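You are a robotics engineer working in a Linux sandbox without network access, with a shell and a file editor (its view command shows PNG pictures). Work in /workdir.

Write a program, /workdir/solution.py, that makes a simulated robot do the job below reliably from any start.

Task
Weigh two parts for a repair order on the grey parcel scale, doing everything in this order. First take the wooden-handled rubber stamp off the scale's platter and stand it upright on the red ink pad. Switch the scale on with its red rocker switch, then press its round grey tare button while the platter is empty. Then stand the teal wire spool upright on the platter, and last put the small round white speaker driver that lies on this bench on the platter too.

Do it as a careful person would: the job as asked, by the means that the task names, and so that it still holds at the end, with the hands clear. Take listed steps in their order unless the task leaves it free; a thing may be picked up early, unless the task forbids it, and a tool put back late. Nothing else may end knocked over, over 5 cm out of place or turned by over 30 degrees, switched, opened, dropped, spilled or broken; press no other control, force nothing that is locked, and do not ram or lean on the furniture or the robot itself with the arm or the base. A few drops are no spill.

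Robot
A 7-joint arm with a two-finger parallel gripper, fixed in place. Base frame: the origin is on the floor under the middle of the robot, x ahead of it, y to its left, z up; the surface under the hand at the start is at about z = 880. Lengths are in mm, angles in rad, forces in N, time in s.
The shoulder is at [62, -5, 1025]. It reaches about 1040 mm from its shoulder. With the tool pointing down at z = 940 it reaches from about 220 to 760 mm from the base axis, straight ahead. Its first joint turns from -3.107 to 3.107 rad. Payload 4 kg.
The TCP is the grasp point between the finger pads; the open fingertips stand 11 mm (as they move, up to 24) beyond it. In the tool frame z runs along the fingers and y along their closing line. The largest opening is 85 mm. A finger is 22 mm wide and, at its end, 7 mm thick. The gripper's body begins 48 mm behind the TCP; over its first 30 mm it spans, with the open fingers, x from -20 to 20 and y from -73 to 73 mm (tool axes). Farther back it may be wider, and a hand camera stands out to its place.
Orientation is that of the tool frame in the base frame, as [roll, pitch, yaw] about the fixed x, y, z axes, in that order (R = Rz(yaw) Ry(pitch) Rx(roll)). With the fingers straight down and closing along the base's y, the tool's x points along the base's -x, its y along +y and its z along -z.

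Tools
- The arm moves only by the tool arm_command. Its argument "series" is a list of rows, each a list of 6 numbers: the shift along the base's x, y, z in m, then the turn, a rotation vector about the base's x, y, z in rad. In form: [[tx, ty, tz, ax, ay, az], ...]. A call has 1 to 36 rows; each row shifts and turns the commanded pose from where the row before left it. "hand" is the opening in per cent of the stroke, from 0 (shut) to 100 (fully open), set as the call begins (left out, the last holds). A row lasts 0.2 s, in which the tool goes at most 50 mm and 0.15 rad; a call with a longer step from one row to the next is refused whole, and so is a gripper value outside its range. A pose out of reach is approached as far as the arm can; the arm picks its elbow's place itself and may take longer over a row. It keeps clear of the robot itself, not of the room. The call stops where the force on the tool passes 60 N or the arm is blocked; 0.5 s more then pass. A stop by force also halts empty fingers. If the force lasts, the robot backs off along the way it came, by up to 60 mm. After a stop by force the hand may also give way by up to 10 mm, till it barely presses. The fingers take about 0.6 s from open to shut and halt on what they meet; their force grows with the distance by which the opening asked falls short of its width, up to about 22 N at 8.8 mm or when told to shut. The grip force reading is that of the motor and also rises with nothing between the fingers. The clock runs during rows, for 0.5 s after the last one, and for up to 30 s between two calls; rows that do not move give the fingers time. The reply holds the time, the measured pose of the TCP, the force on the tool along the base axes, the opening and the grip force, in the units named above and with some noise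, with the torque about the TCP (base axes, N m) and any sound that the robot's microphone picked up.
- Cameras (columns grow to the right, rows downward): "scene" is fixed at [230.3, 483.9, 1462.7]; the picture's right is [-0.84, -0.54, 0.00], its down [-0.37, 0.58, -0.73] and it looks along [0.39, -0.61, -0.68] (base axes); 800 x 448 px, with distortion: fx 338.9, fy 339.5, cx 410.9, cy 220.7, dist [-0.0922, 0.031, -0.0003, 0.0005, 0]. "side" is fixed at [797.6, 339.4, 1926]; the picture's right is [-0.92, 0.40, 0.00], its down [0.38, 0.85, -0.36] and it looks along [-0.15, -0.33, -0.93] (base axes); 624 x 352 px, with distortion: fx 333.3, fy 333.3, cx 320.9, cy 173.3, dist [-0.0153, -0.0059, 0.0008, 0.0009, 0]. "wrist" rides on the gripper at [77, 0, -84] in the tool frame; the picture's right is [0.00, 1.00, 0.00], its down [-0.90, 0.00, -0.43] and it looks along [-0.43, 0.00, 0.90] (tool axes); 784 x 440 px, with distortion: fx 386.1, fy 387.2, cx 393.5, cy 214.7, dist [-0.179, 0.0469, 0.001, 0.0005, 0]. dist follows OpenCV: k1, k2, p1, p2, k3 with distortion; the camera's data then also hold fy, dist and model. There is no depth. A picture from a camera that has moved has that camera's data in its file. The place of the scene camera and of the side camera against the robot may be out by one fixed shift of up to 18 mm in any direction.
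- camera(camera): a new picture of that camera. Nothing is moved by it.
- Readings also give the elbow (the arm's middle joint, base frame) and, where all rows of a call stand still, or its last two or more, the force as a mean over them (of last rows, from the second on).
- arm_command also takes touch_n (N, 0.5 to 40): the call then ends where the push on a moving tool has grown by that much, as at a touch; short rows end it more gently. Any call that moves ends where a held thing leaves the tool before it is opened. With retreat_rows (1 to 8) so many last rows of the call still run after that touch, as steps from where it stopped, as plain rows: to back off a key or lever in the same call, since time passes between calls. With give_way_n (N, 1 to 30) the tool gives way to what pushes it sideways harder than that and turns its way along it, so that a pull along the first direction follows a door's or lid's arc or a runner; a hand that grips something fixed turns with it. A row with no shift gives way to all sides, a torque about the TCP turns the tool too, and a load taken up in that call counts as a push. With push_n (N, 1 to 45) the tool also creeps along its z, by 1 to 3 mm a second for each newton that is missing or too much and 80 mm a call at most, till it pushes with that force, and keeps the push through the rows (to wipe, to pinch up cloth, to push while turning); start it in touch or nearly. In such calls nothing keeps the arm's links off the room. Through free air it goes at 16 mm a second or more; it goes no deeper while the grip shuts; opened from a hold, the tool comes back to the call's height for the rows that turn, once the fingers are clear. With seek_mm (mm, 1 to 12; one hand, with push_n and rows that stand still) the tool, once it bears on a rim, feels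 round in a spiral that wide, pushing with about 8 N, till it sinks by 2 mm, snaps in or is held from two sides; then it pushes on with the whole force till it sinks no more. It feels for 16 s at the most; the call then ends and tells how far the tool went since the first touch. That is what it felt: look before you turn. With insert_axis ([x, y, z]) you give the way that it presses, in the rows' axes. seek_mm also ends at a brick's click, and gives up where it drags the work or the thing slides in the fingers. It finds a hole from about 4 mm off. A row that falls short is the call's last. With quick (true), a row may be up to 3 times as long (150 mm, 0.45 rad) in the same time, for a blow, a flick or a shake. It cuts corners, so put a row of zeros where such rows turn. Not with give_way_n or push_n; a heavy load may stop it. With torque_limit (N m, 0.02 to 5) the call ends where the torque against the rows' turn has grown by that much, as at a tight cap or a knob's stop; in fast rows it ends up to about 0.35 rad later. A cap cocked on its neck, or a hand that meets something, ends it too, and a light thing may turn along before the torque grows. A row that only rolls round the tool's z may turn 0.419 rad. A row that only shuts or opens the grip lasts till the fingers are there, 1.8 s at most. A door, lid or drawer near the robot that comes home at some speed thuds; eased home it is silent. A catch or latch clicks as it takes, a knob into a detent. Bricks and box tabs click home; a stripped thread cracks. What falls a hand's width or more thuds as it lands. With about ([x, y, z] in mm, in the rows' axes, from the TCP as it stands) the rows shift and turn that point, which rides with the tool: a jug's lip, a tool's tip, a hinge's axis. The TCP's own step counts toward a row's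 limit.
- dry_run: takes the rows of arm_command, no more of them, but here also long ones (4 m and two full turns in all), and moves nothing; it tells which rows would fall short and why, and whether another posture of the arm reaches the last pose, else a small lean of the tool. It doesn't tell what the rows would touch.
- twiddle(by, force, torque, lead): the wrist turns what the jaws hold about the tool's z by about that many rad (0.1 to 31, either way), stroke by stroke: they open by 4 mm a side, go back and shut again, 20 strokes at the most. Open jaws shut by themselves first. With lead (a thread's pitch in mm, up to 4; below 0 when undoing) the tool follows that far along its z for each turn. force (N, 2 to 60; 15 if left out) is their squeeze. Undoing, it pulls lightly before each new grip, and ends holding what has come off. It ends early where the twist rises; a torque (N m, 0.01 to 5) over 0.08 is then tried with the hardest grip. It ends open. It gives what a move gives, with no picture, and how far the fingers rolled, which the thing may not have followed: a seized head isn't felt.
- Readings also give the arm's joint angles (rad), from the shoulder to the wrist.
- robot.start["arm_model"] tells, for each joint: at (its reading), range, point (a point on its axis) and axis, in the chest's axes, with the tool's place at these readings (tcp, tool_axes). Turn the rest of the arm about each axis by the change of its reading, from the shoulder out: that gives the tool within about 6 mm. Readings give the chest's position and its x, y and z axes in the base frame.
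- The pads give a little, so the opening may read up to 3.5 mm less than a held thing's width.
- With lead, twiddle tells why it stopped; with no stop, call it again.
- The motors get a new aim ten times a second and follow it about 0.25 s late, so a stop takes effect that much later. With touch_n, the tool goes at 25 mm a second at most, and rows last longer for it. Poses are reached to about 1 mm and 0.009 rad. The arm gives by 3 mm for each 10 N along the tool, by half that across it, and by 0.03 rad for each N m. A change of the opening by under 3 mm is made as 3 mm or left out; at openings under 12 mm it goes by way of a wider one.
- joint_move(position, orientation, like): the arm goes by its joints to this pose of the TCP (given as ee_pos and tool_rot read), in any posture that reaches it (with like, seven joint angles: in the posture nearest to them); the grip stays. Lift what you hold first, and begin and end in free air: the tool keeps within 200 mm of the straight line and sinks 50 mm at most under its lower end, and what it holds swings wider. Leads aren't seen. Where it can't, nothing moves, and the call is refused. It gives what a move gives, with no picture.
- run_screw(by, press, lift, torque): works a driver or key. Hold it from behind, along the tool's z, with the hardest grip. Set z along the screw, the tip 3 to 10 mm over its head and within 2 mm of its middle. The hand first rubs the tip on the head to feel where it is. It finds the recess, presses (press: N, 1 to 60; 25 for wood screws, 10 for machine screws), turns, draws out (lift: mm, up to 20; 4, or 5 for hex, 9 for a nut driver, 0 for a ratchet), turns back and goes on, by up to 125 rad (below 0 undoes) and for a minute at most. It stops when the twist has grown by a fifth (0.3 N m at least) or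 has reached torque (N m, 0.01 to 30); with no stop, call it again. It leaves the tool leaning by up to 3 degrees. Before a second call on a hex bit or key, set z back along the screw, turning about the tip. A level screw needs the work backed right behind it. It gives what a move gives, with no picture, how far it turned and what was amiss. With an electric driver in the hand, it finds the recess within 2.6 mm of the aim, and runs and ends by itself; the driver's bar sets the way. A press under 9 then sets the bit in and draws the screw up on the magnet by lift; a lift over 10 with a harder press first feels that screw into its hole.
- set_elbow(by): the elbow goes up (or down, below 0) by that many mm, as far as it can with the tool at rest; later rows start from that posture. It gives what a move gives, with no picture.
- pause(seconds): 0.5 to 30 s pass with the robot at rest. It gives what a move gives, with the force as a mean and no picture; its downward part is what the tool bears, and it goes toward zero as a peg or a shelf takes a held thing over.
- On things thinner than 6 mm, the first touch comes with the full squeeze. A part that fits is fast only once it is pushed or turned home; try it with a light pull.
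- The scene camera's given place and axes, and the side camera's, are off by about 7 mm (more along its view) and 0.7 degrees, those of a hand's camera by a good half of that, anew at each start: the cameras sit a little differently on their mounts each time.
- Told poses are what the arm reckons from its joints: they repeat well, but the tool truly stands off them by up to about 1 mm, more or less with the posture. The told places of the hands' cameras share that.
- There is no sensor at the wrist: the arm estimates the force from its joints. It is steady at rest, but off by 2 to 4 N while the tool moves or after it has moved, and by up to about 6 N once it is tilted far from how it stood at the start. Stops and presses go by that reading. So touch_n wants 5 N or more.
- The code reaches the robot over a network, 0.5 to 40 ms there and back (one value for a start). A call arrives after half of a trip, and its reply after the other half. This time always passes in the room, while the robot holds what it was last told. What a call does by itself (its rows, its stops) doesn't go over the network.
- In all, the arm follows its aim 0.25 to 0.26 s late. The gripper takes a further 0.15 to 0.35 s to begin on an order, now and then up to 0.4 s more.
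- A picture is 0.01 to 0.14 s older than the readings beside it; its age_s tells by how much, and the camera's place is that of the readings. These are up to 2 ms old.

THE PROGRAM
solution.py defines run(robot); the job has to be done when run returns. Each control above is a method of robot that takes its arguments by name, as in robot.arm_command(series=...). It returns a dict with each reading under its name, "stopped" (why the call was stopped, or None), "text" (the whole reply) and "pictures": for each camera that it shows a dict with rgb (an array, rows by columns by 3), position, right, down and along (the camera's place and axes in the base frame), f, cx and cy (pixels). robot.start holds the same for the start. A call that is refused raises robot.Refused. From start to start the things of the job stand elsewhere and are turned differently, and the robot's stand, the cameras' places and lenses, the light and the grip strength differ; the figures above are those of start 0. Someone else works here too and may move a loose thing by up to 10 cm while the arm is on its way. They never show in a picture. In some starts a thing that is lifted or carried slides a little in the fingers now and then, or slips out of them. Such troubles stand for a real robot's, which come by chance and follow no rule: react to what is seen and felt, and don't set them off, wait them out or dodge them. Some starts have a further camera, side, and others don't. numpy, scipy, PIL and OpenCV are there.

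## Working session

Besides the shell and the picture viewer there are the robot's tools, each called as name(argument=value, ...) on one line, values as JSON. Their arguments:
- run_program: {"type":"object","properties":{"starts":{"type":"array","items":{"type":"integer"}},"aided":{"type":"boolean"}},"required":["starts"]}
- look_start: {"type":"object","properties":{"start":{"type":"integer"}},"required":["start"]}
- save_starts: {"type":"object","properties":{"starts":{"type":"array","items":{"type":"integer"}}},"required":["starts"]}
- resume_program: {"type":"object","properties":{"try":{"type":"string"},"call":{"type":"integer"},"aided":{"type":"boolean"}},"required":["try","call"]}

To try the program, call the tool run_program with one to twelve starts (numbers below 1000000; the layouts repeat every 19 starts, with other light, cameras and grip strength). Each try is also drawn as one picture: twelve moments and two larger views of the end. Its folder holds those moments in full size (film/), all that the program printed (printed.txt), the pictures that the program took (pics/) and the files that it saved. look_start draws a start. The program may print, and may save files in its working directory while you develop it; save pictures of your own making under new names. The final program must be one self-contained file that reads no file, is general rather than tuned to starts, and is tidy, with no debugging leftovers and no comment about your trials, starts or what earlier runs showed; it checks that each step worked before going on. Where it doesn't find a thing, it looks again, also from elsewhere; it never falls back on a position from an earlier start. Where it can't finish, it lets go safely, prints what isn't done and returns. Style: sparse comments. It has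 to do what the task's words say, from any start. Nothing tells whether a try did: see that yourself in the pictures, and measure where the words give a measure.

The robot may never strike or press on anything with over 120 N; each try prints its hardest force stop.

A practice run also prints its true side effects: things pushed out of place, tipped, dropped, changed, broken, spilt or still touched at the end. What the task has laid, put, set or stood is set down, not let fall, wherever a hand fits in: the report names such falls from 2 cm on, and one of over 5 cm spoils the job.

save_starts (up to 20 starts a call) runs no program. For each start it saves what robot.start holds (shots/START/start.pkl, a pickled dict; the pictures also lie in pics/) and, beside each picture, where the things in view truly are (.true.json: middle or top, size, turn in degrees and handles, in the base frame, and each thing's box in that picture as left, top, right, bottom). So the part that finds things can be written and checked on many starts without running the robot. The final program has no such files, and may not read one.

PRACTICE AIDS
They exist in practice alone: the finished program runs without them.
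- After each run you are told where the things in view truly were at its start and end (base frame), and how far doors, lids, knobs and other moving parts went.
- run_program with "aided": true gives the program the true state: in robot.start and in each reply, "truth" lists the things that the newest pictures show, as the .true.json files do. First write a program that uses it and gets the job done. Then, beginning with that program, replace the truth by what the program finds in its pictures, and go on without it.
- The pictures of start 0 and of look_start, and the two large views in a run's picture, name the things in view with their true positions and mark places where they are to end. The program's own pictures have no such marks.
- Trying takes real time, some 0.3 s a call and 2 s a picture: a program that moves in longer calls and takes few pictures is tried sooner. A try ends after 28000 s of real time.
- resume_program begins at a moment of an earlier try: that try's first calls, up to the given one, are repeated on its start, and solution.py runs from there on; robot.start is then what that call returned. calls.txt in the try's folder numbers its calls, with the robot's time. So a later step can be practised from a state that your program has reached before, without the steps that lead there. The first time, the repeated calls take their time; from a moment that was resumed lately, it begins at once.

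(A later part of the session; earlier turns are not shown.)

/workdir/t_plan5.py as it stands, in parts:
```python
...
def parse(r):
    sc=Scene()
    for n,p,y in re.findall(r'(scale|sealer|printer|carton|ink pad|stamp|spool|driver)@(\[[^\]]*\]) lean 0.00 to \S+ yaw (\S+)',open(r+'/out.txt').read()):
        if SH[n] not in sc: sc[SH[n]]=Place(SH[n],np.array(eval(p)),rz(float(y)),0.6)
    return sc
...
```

View /workdir/v/ends019.png

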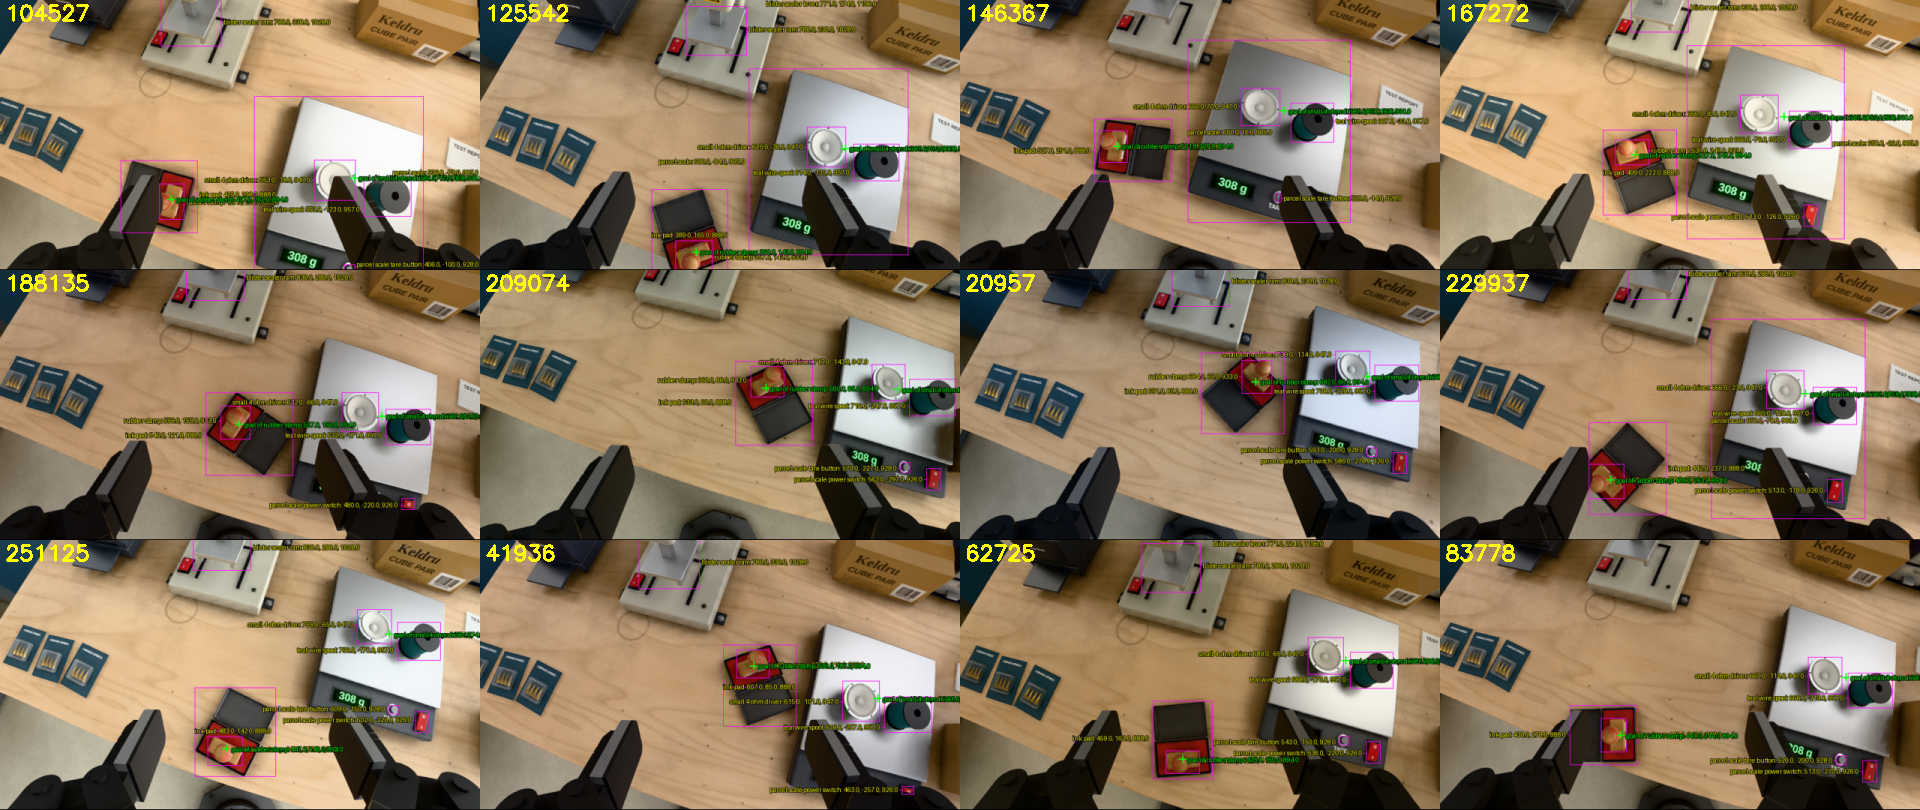

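View /workdir/v/s1.png

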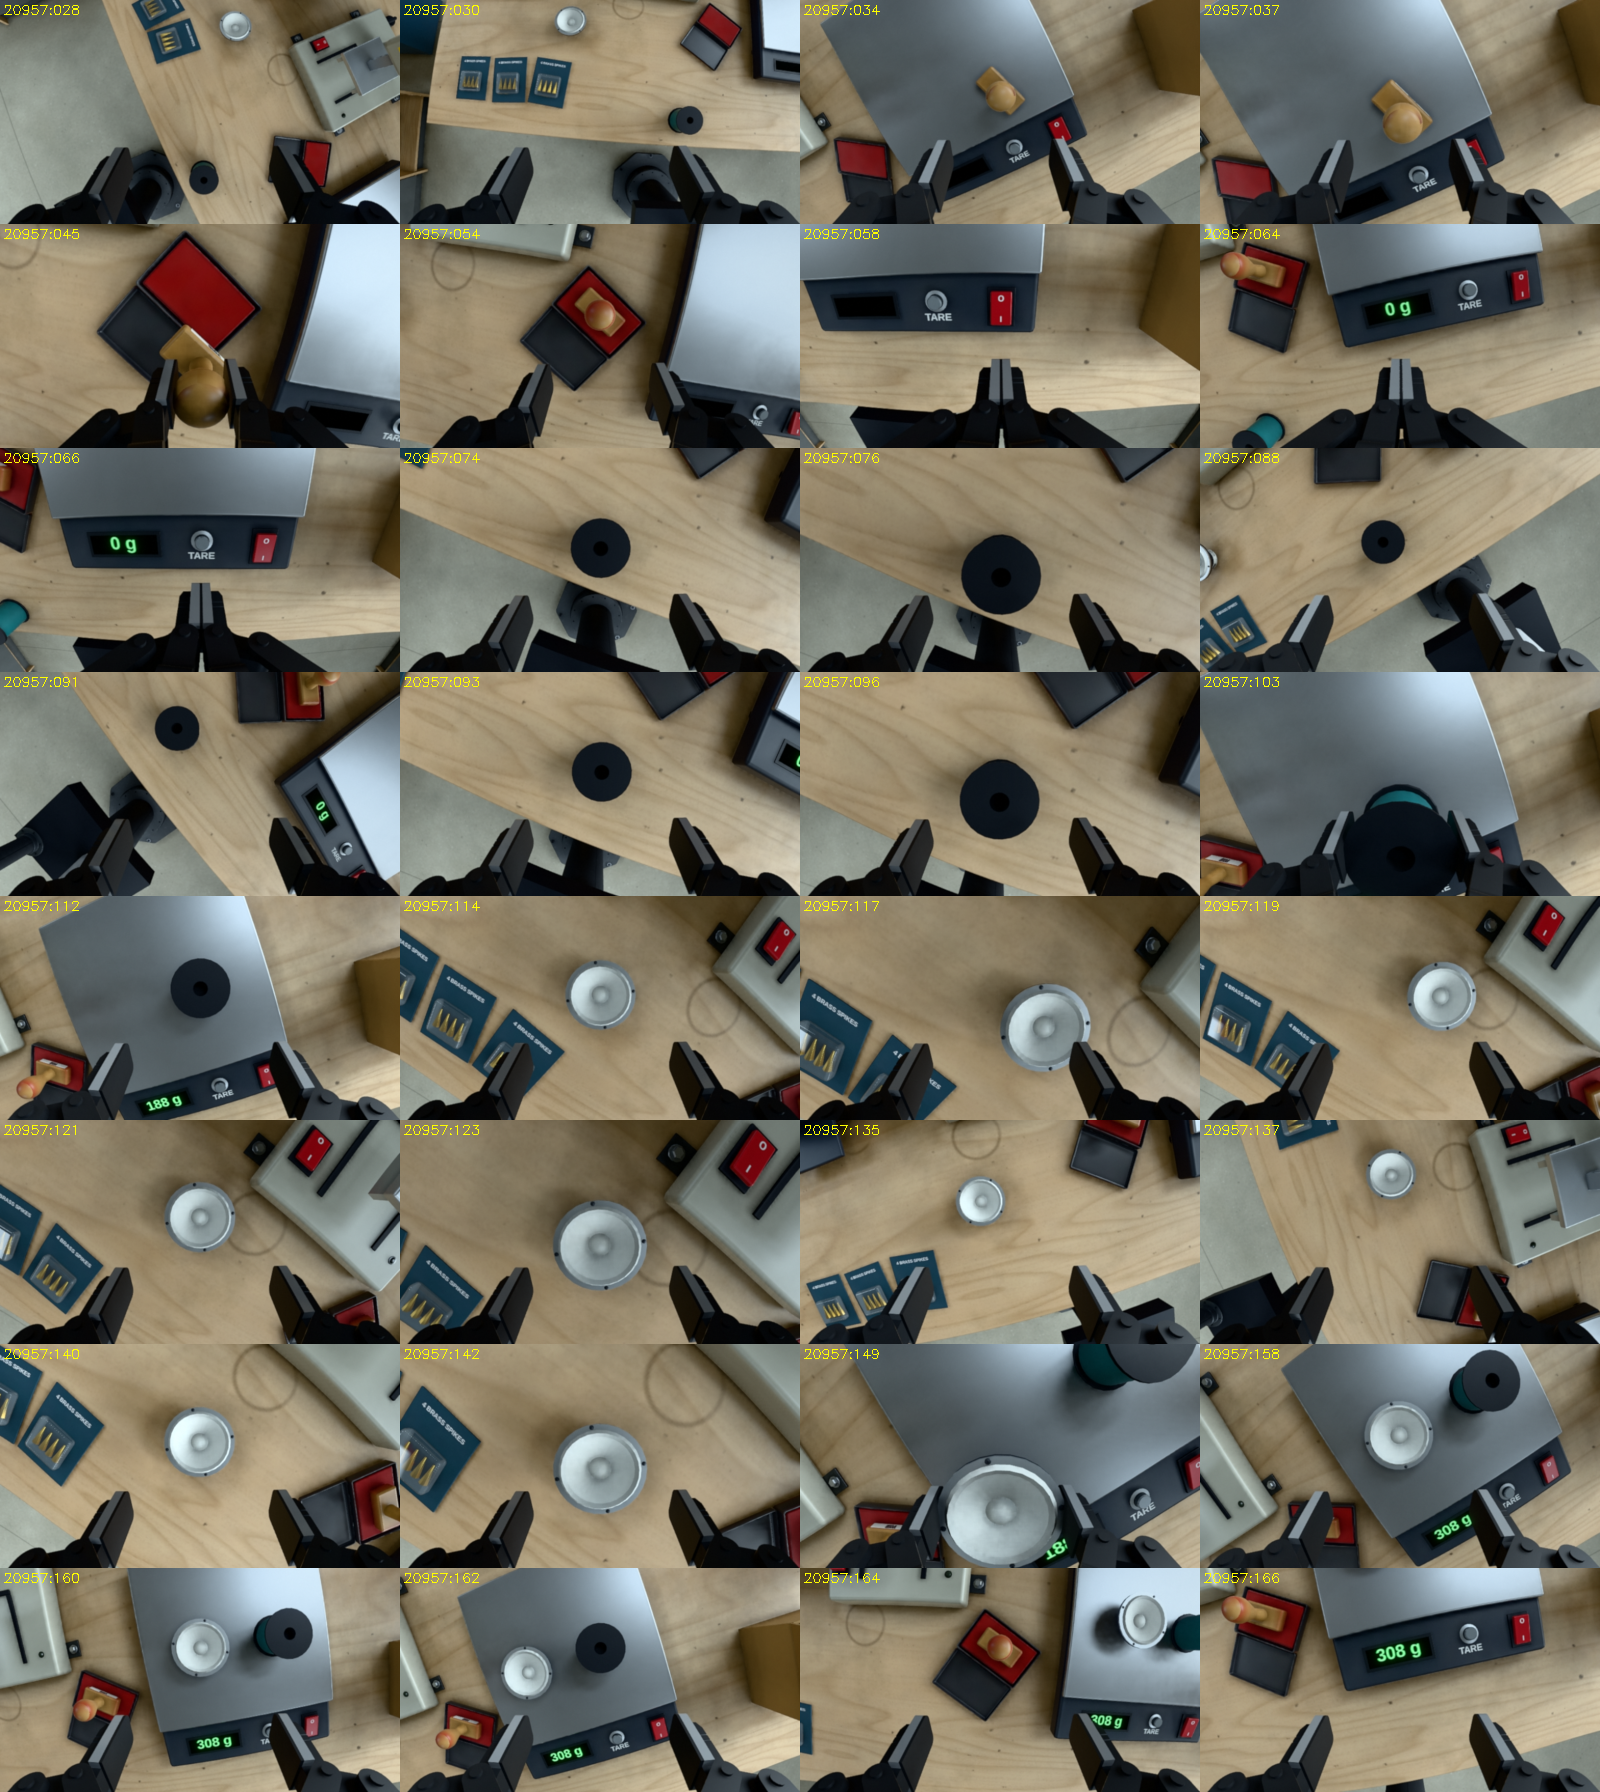

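View /workdir/v/s2.png

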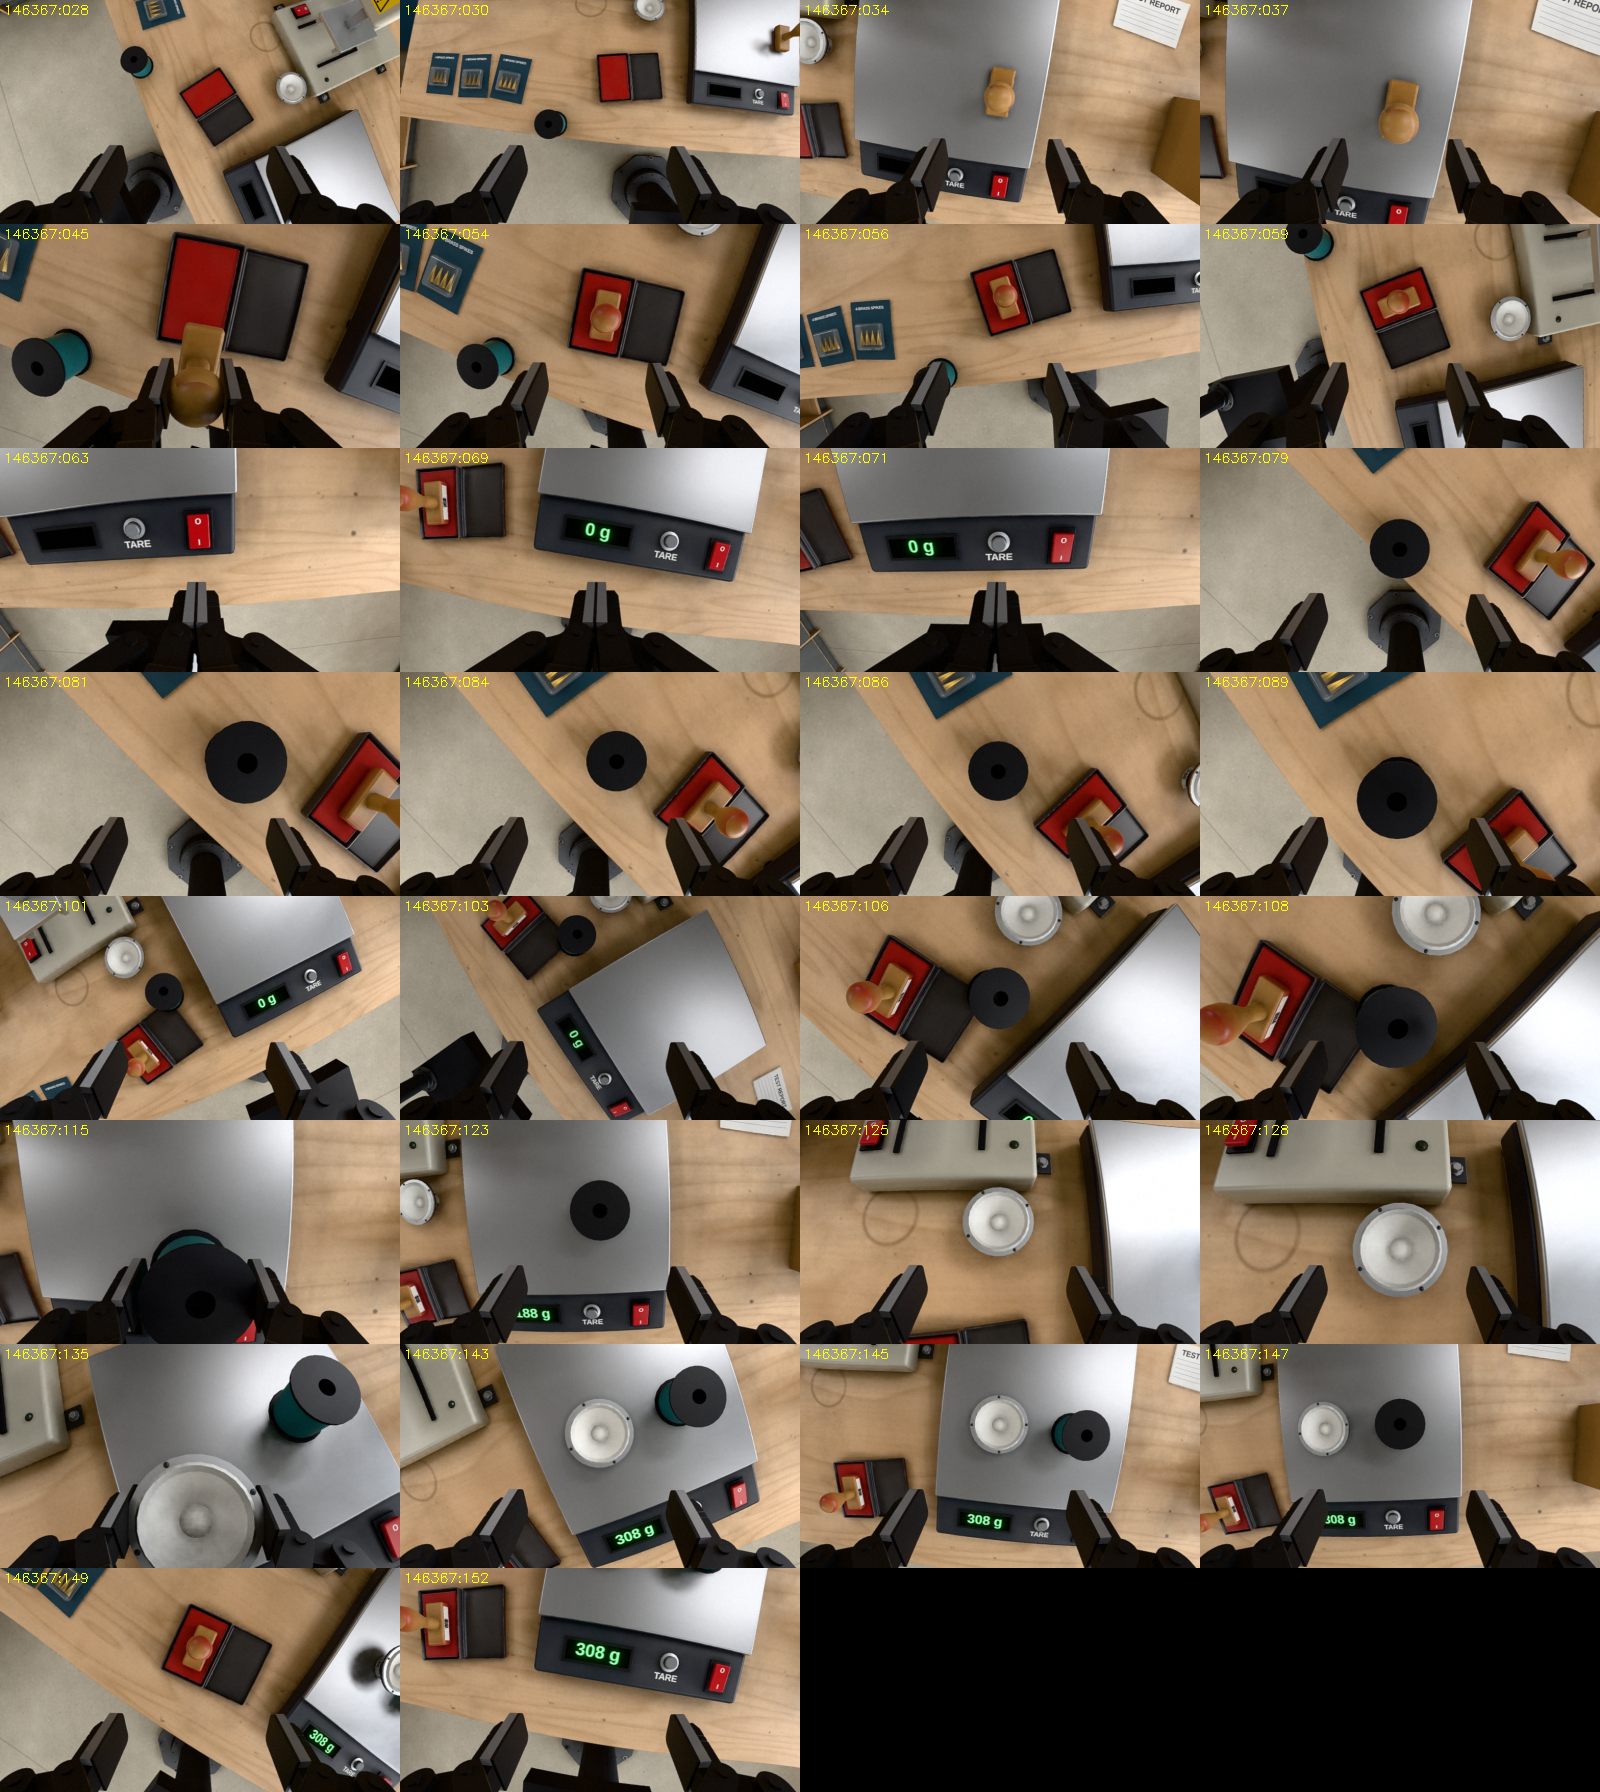

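View /workdir/v/s3.png

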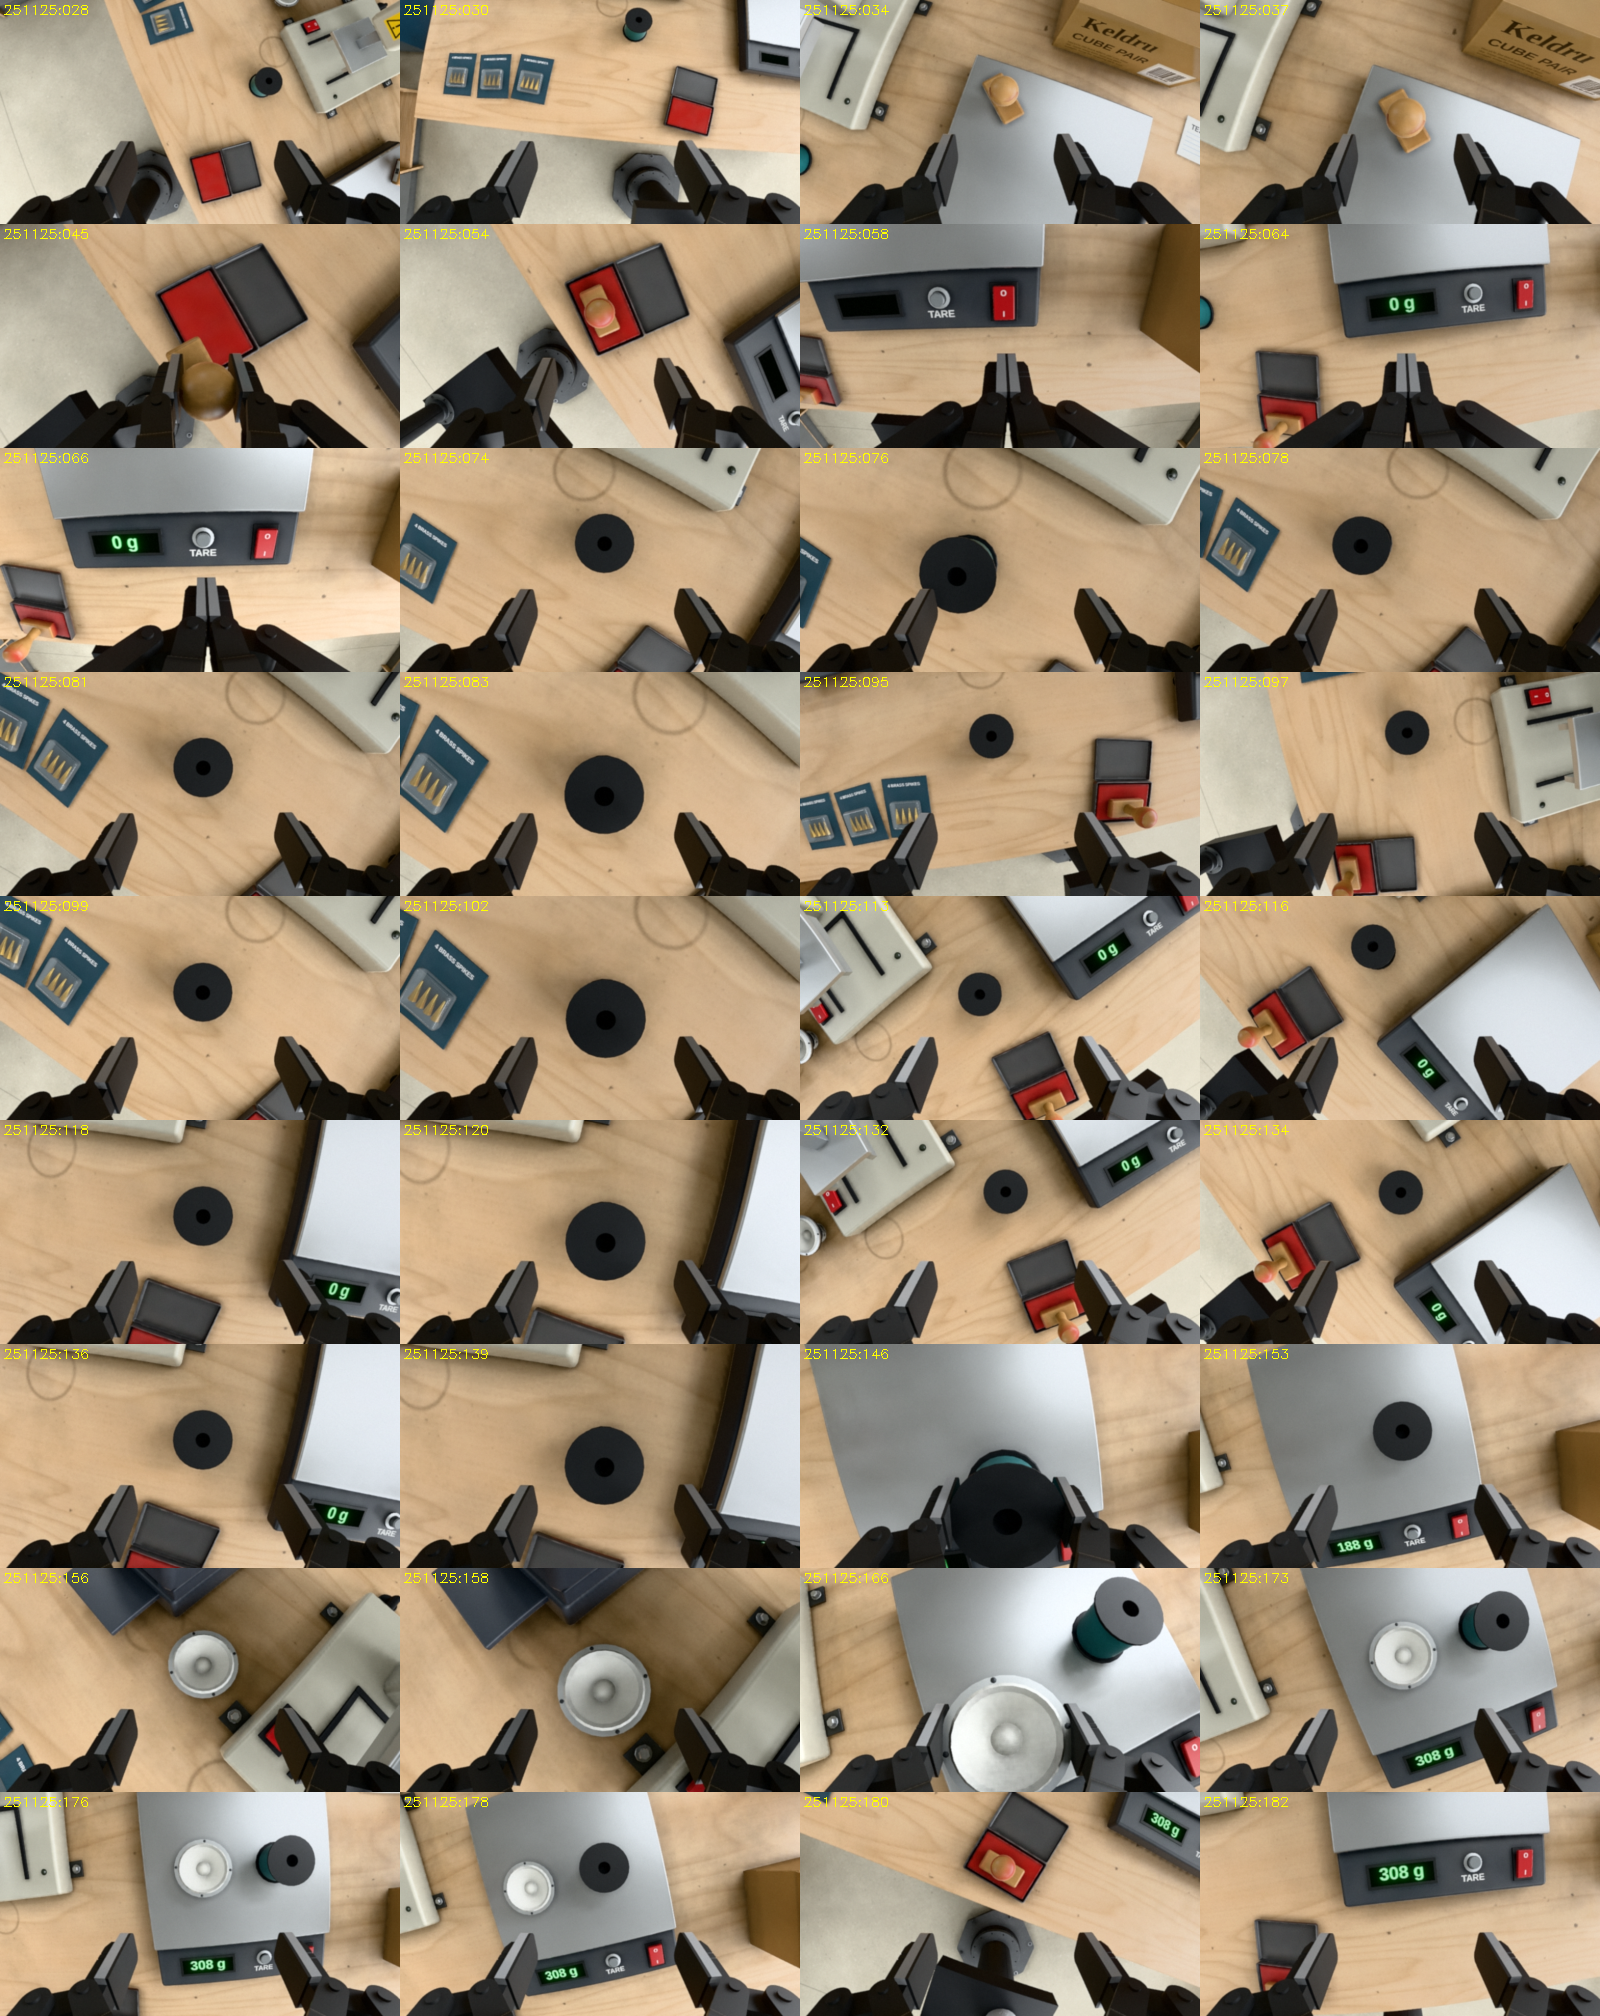

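View /workdir/v/s4.png

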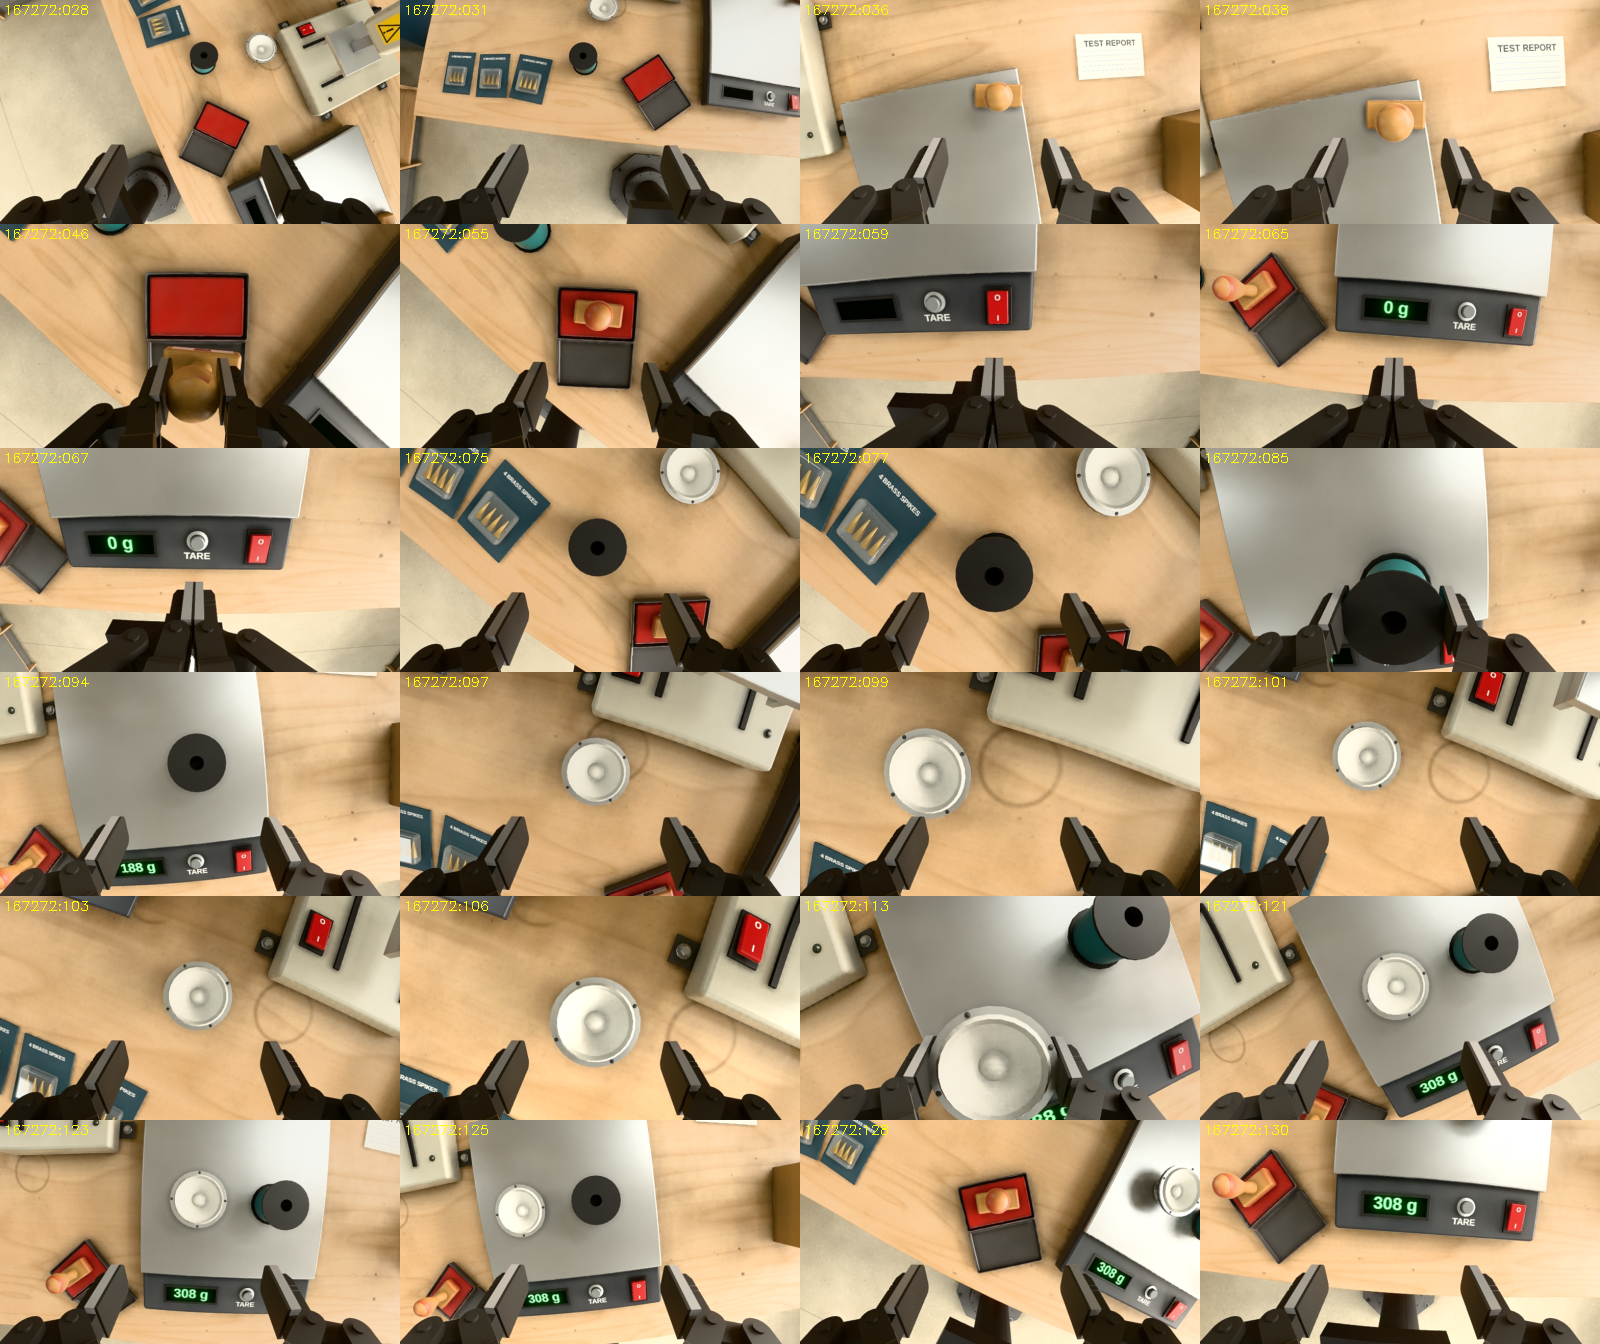

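```bash
cd /workdir && sed -n 55,112p runs/019_start251125/calls.txt | cut -c1-220; echo; for d in runs/017_* runs/019_*; do n=$(grep -ciE 'left the|leaves|slip|thud' $d/calls.txt); echo "$d $n"; done
```

```text
55 117.9 s arm_command
56 119.5 s arm_command
57 122.7 s arm_command
58 125.8 s arm_command
59 125.9 s camera
60 127.8 s arm_command
61 127.8 s camera
62 130.7 s arm_command
63 130.7 s camera
64 133.8 s arm_command
65 133.9 s camera
66 135.8 s arm_command
67 135.8 s camera
68 136.8 s arm_command
69 139.4 s arm_command
70 141.4 s arm_command
71 142.8 s arm_command
72 144.3 s arm_command
73 145.5 s arm_command
74 147.4 s arm_command
75 148.6 s arm_command
76 150.7 s arm_command
77 150.7 s camera
78 154.2 s arm_command
79 154.3 s camera
80 158.4 s arm_command
81 158.5 s camera
82 160.2 s arm_command
83 160.2 s camera
84 161.4 s arm_command
85 163.9 s arm_command
86 165.7 s arm_command
87 167.0 s arm_command
88 171.7 s arm_command
89 172.9 s arm_command
90 174.8 s arm_command
91 176.2 s arm_command
92 178.3 s arm_command
93 178.3 s camera
94 181.7 s arm_command
95 181.7 s camera
96 188.3 s arm_command
97 188.3 s camera
98 190.8 s arm_command
99 190.8 s camera
100 192.3 s arm_command
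101 195.0 s arm_command
102 196.8 s arm_command
103 198.1 s arm_command
104 199.3 s arm_command
105 200.4 s arm_command
106 202.2 s arm_command
107 203.3 s arm_command
108 205.4 s arm_command
109 205.5 s camera
110 209.2 s arm_command
111 209.2 s camera
112 213.7 s arm_command

runs/017_start1009 0
runs/017_start10102 0
runs/017_start11477 0
runs/017_start12836 0
runs/017_start14205 0
runs/017_start2417 0
runs/017_start3871 0
runs/017_start5230 0
runs/017_start6644 0
runs/017_start7013 0
runs/017_start8391 0
runs/017_start9758 0
runs/019_start104527 0
runs/019_start125542 0
runs/019_start146367 0
runs/019_start167272 0
runs/019_start188135 0
runs/019_start209074 0
runs/019_start20957 0
runs/019_start229937 0
runs/019_start251125 0
runs/019_start41936 0
runs/019_start62725 0
runs/019_start83778 0
```

```bash
cd /workdir && python -c "import ast;ast.parse(open('solution.py').read());print('ok')" && grep -nE 'open\(|imread|imwrite|pickle|truth|np\.load|np\.save' solution.py; grep -n '#' solution.py | head -40; cmp solution.py runs/019_start251125/solution.py && echo same_as_tried; sed -n '/^def run/,$p' solution.py
```

```text
ok
15:# Lengths are in mm, angles in rad.
70:# ---------------------------------------------------------------- pictures
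215:# ---------------------------------------------------------------- what the things look like
273:# What the arm keeps clear of, as spans of x, y and z in each shape's frame.
284:# ---------------------------------------------------------------- finding things
505:# ---------------------------------------------------------------- the arm
506:# A pose is [x, y, z, heading, tilt]; see facing().
656:            if cramped:  # the first steps out of a tight spot are not barred
725:# ---------------------------------------------------------------- what stands where
727:FAINT, FOUND, CLEAR, CERTAIN = 0.28, 0.33, 0.42, 0.5  # scores of a match
829:# ---------------------------------------------------------------- planning a pick and place
832:    height: float  # of the gripped ring over the thing's foot
835:    depth: float  # how far the TCP goes past the ring
836:    skews: tuple = (0,)  # angles between the hand's heading and the axis of a tipped thing
840:DETOUR = 30.0  # the cost of needing one more grasp
932:                    # Laid down with its top toward the robot, it is easily stood up with the next grasp.
986:# ---------------------------------------------------------------- the job
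988:# Poses as bearing, radius, height, swing and tilt.
1023:    # ------------------------------------------------------------ looking
1102:    # ------------------------------------------------------------ picking and placing
1214:    # ------------------------------------------------------------ the scale's controls
1262:    # ------------------------------------------------------------ ending
same_as_tried
def run(robot):
    job = Job(robot)
    steps = {"survey the bench": job.survey,
             "stand the stamp on the ink pad": lambda: job.bring(STAMP),
             "switch the scale on": job.switch_on,
             "tare the scale": job.tare,
             "stand the spool on the platter": lambda: job.bring(SPOOL),
             "put the driver on the platter": lambda: job.bring(DRIVER),
             "check the result": job.check_all}
    try:
        for name, step in list(steps.items()):
            step()
            del steps[name]
    except (Trouble, robot.Refused) as trouble:
        print(f"Stopped because {trouble}. Not done: {'; '.join(steps)}.")
    job.withdraw()
```

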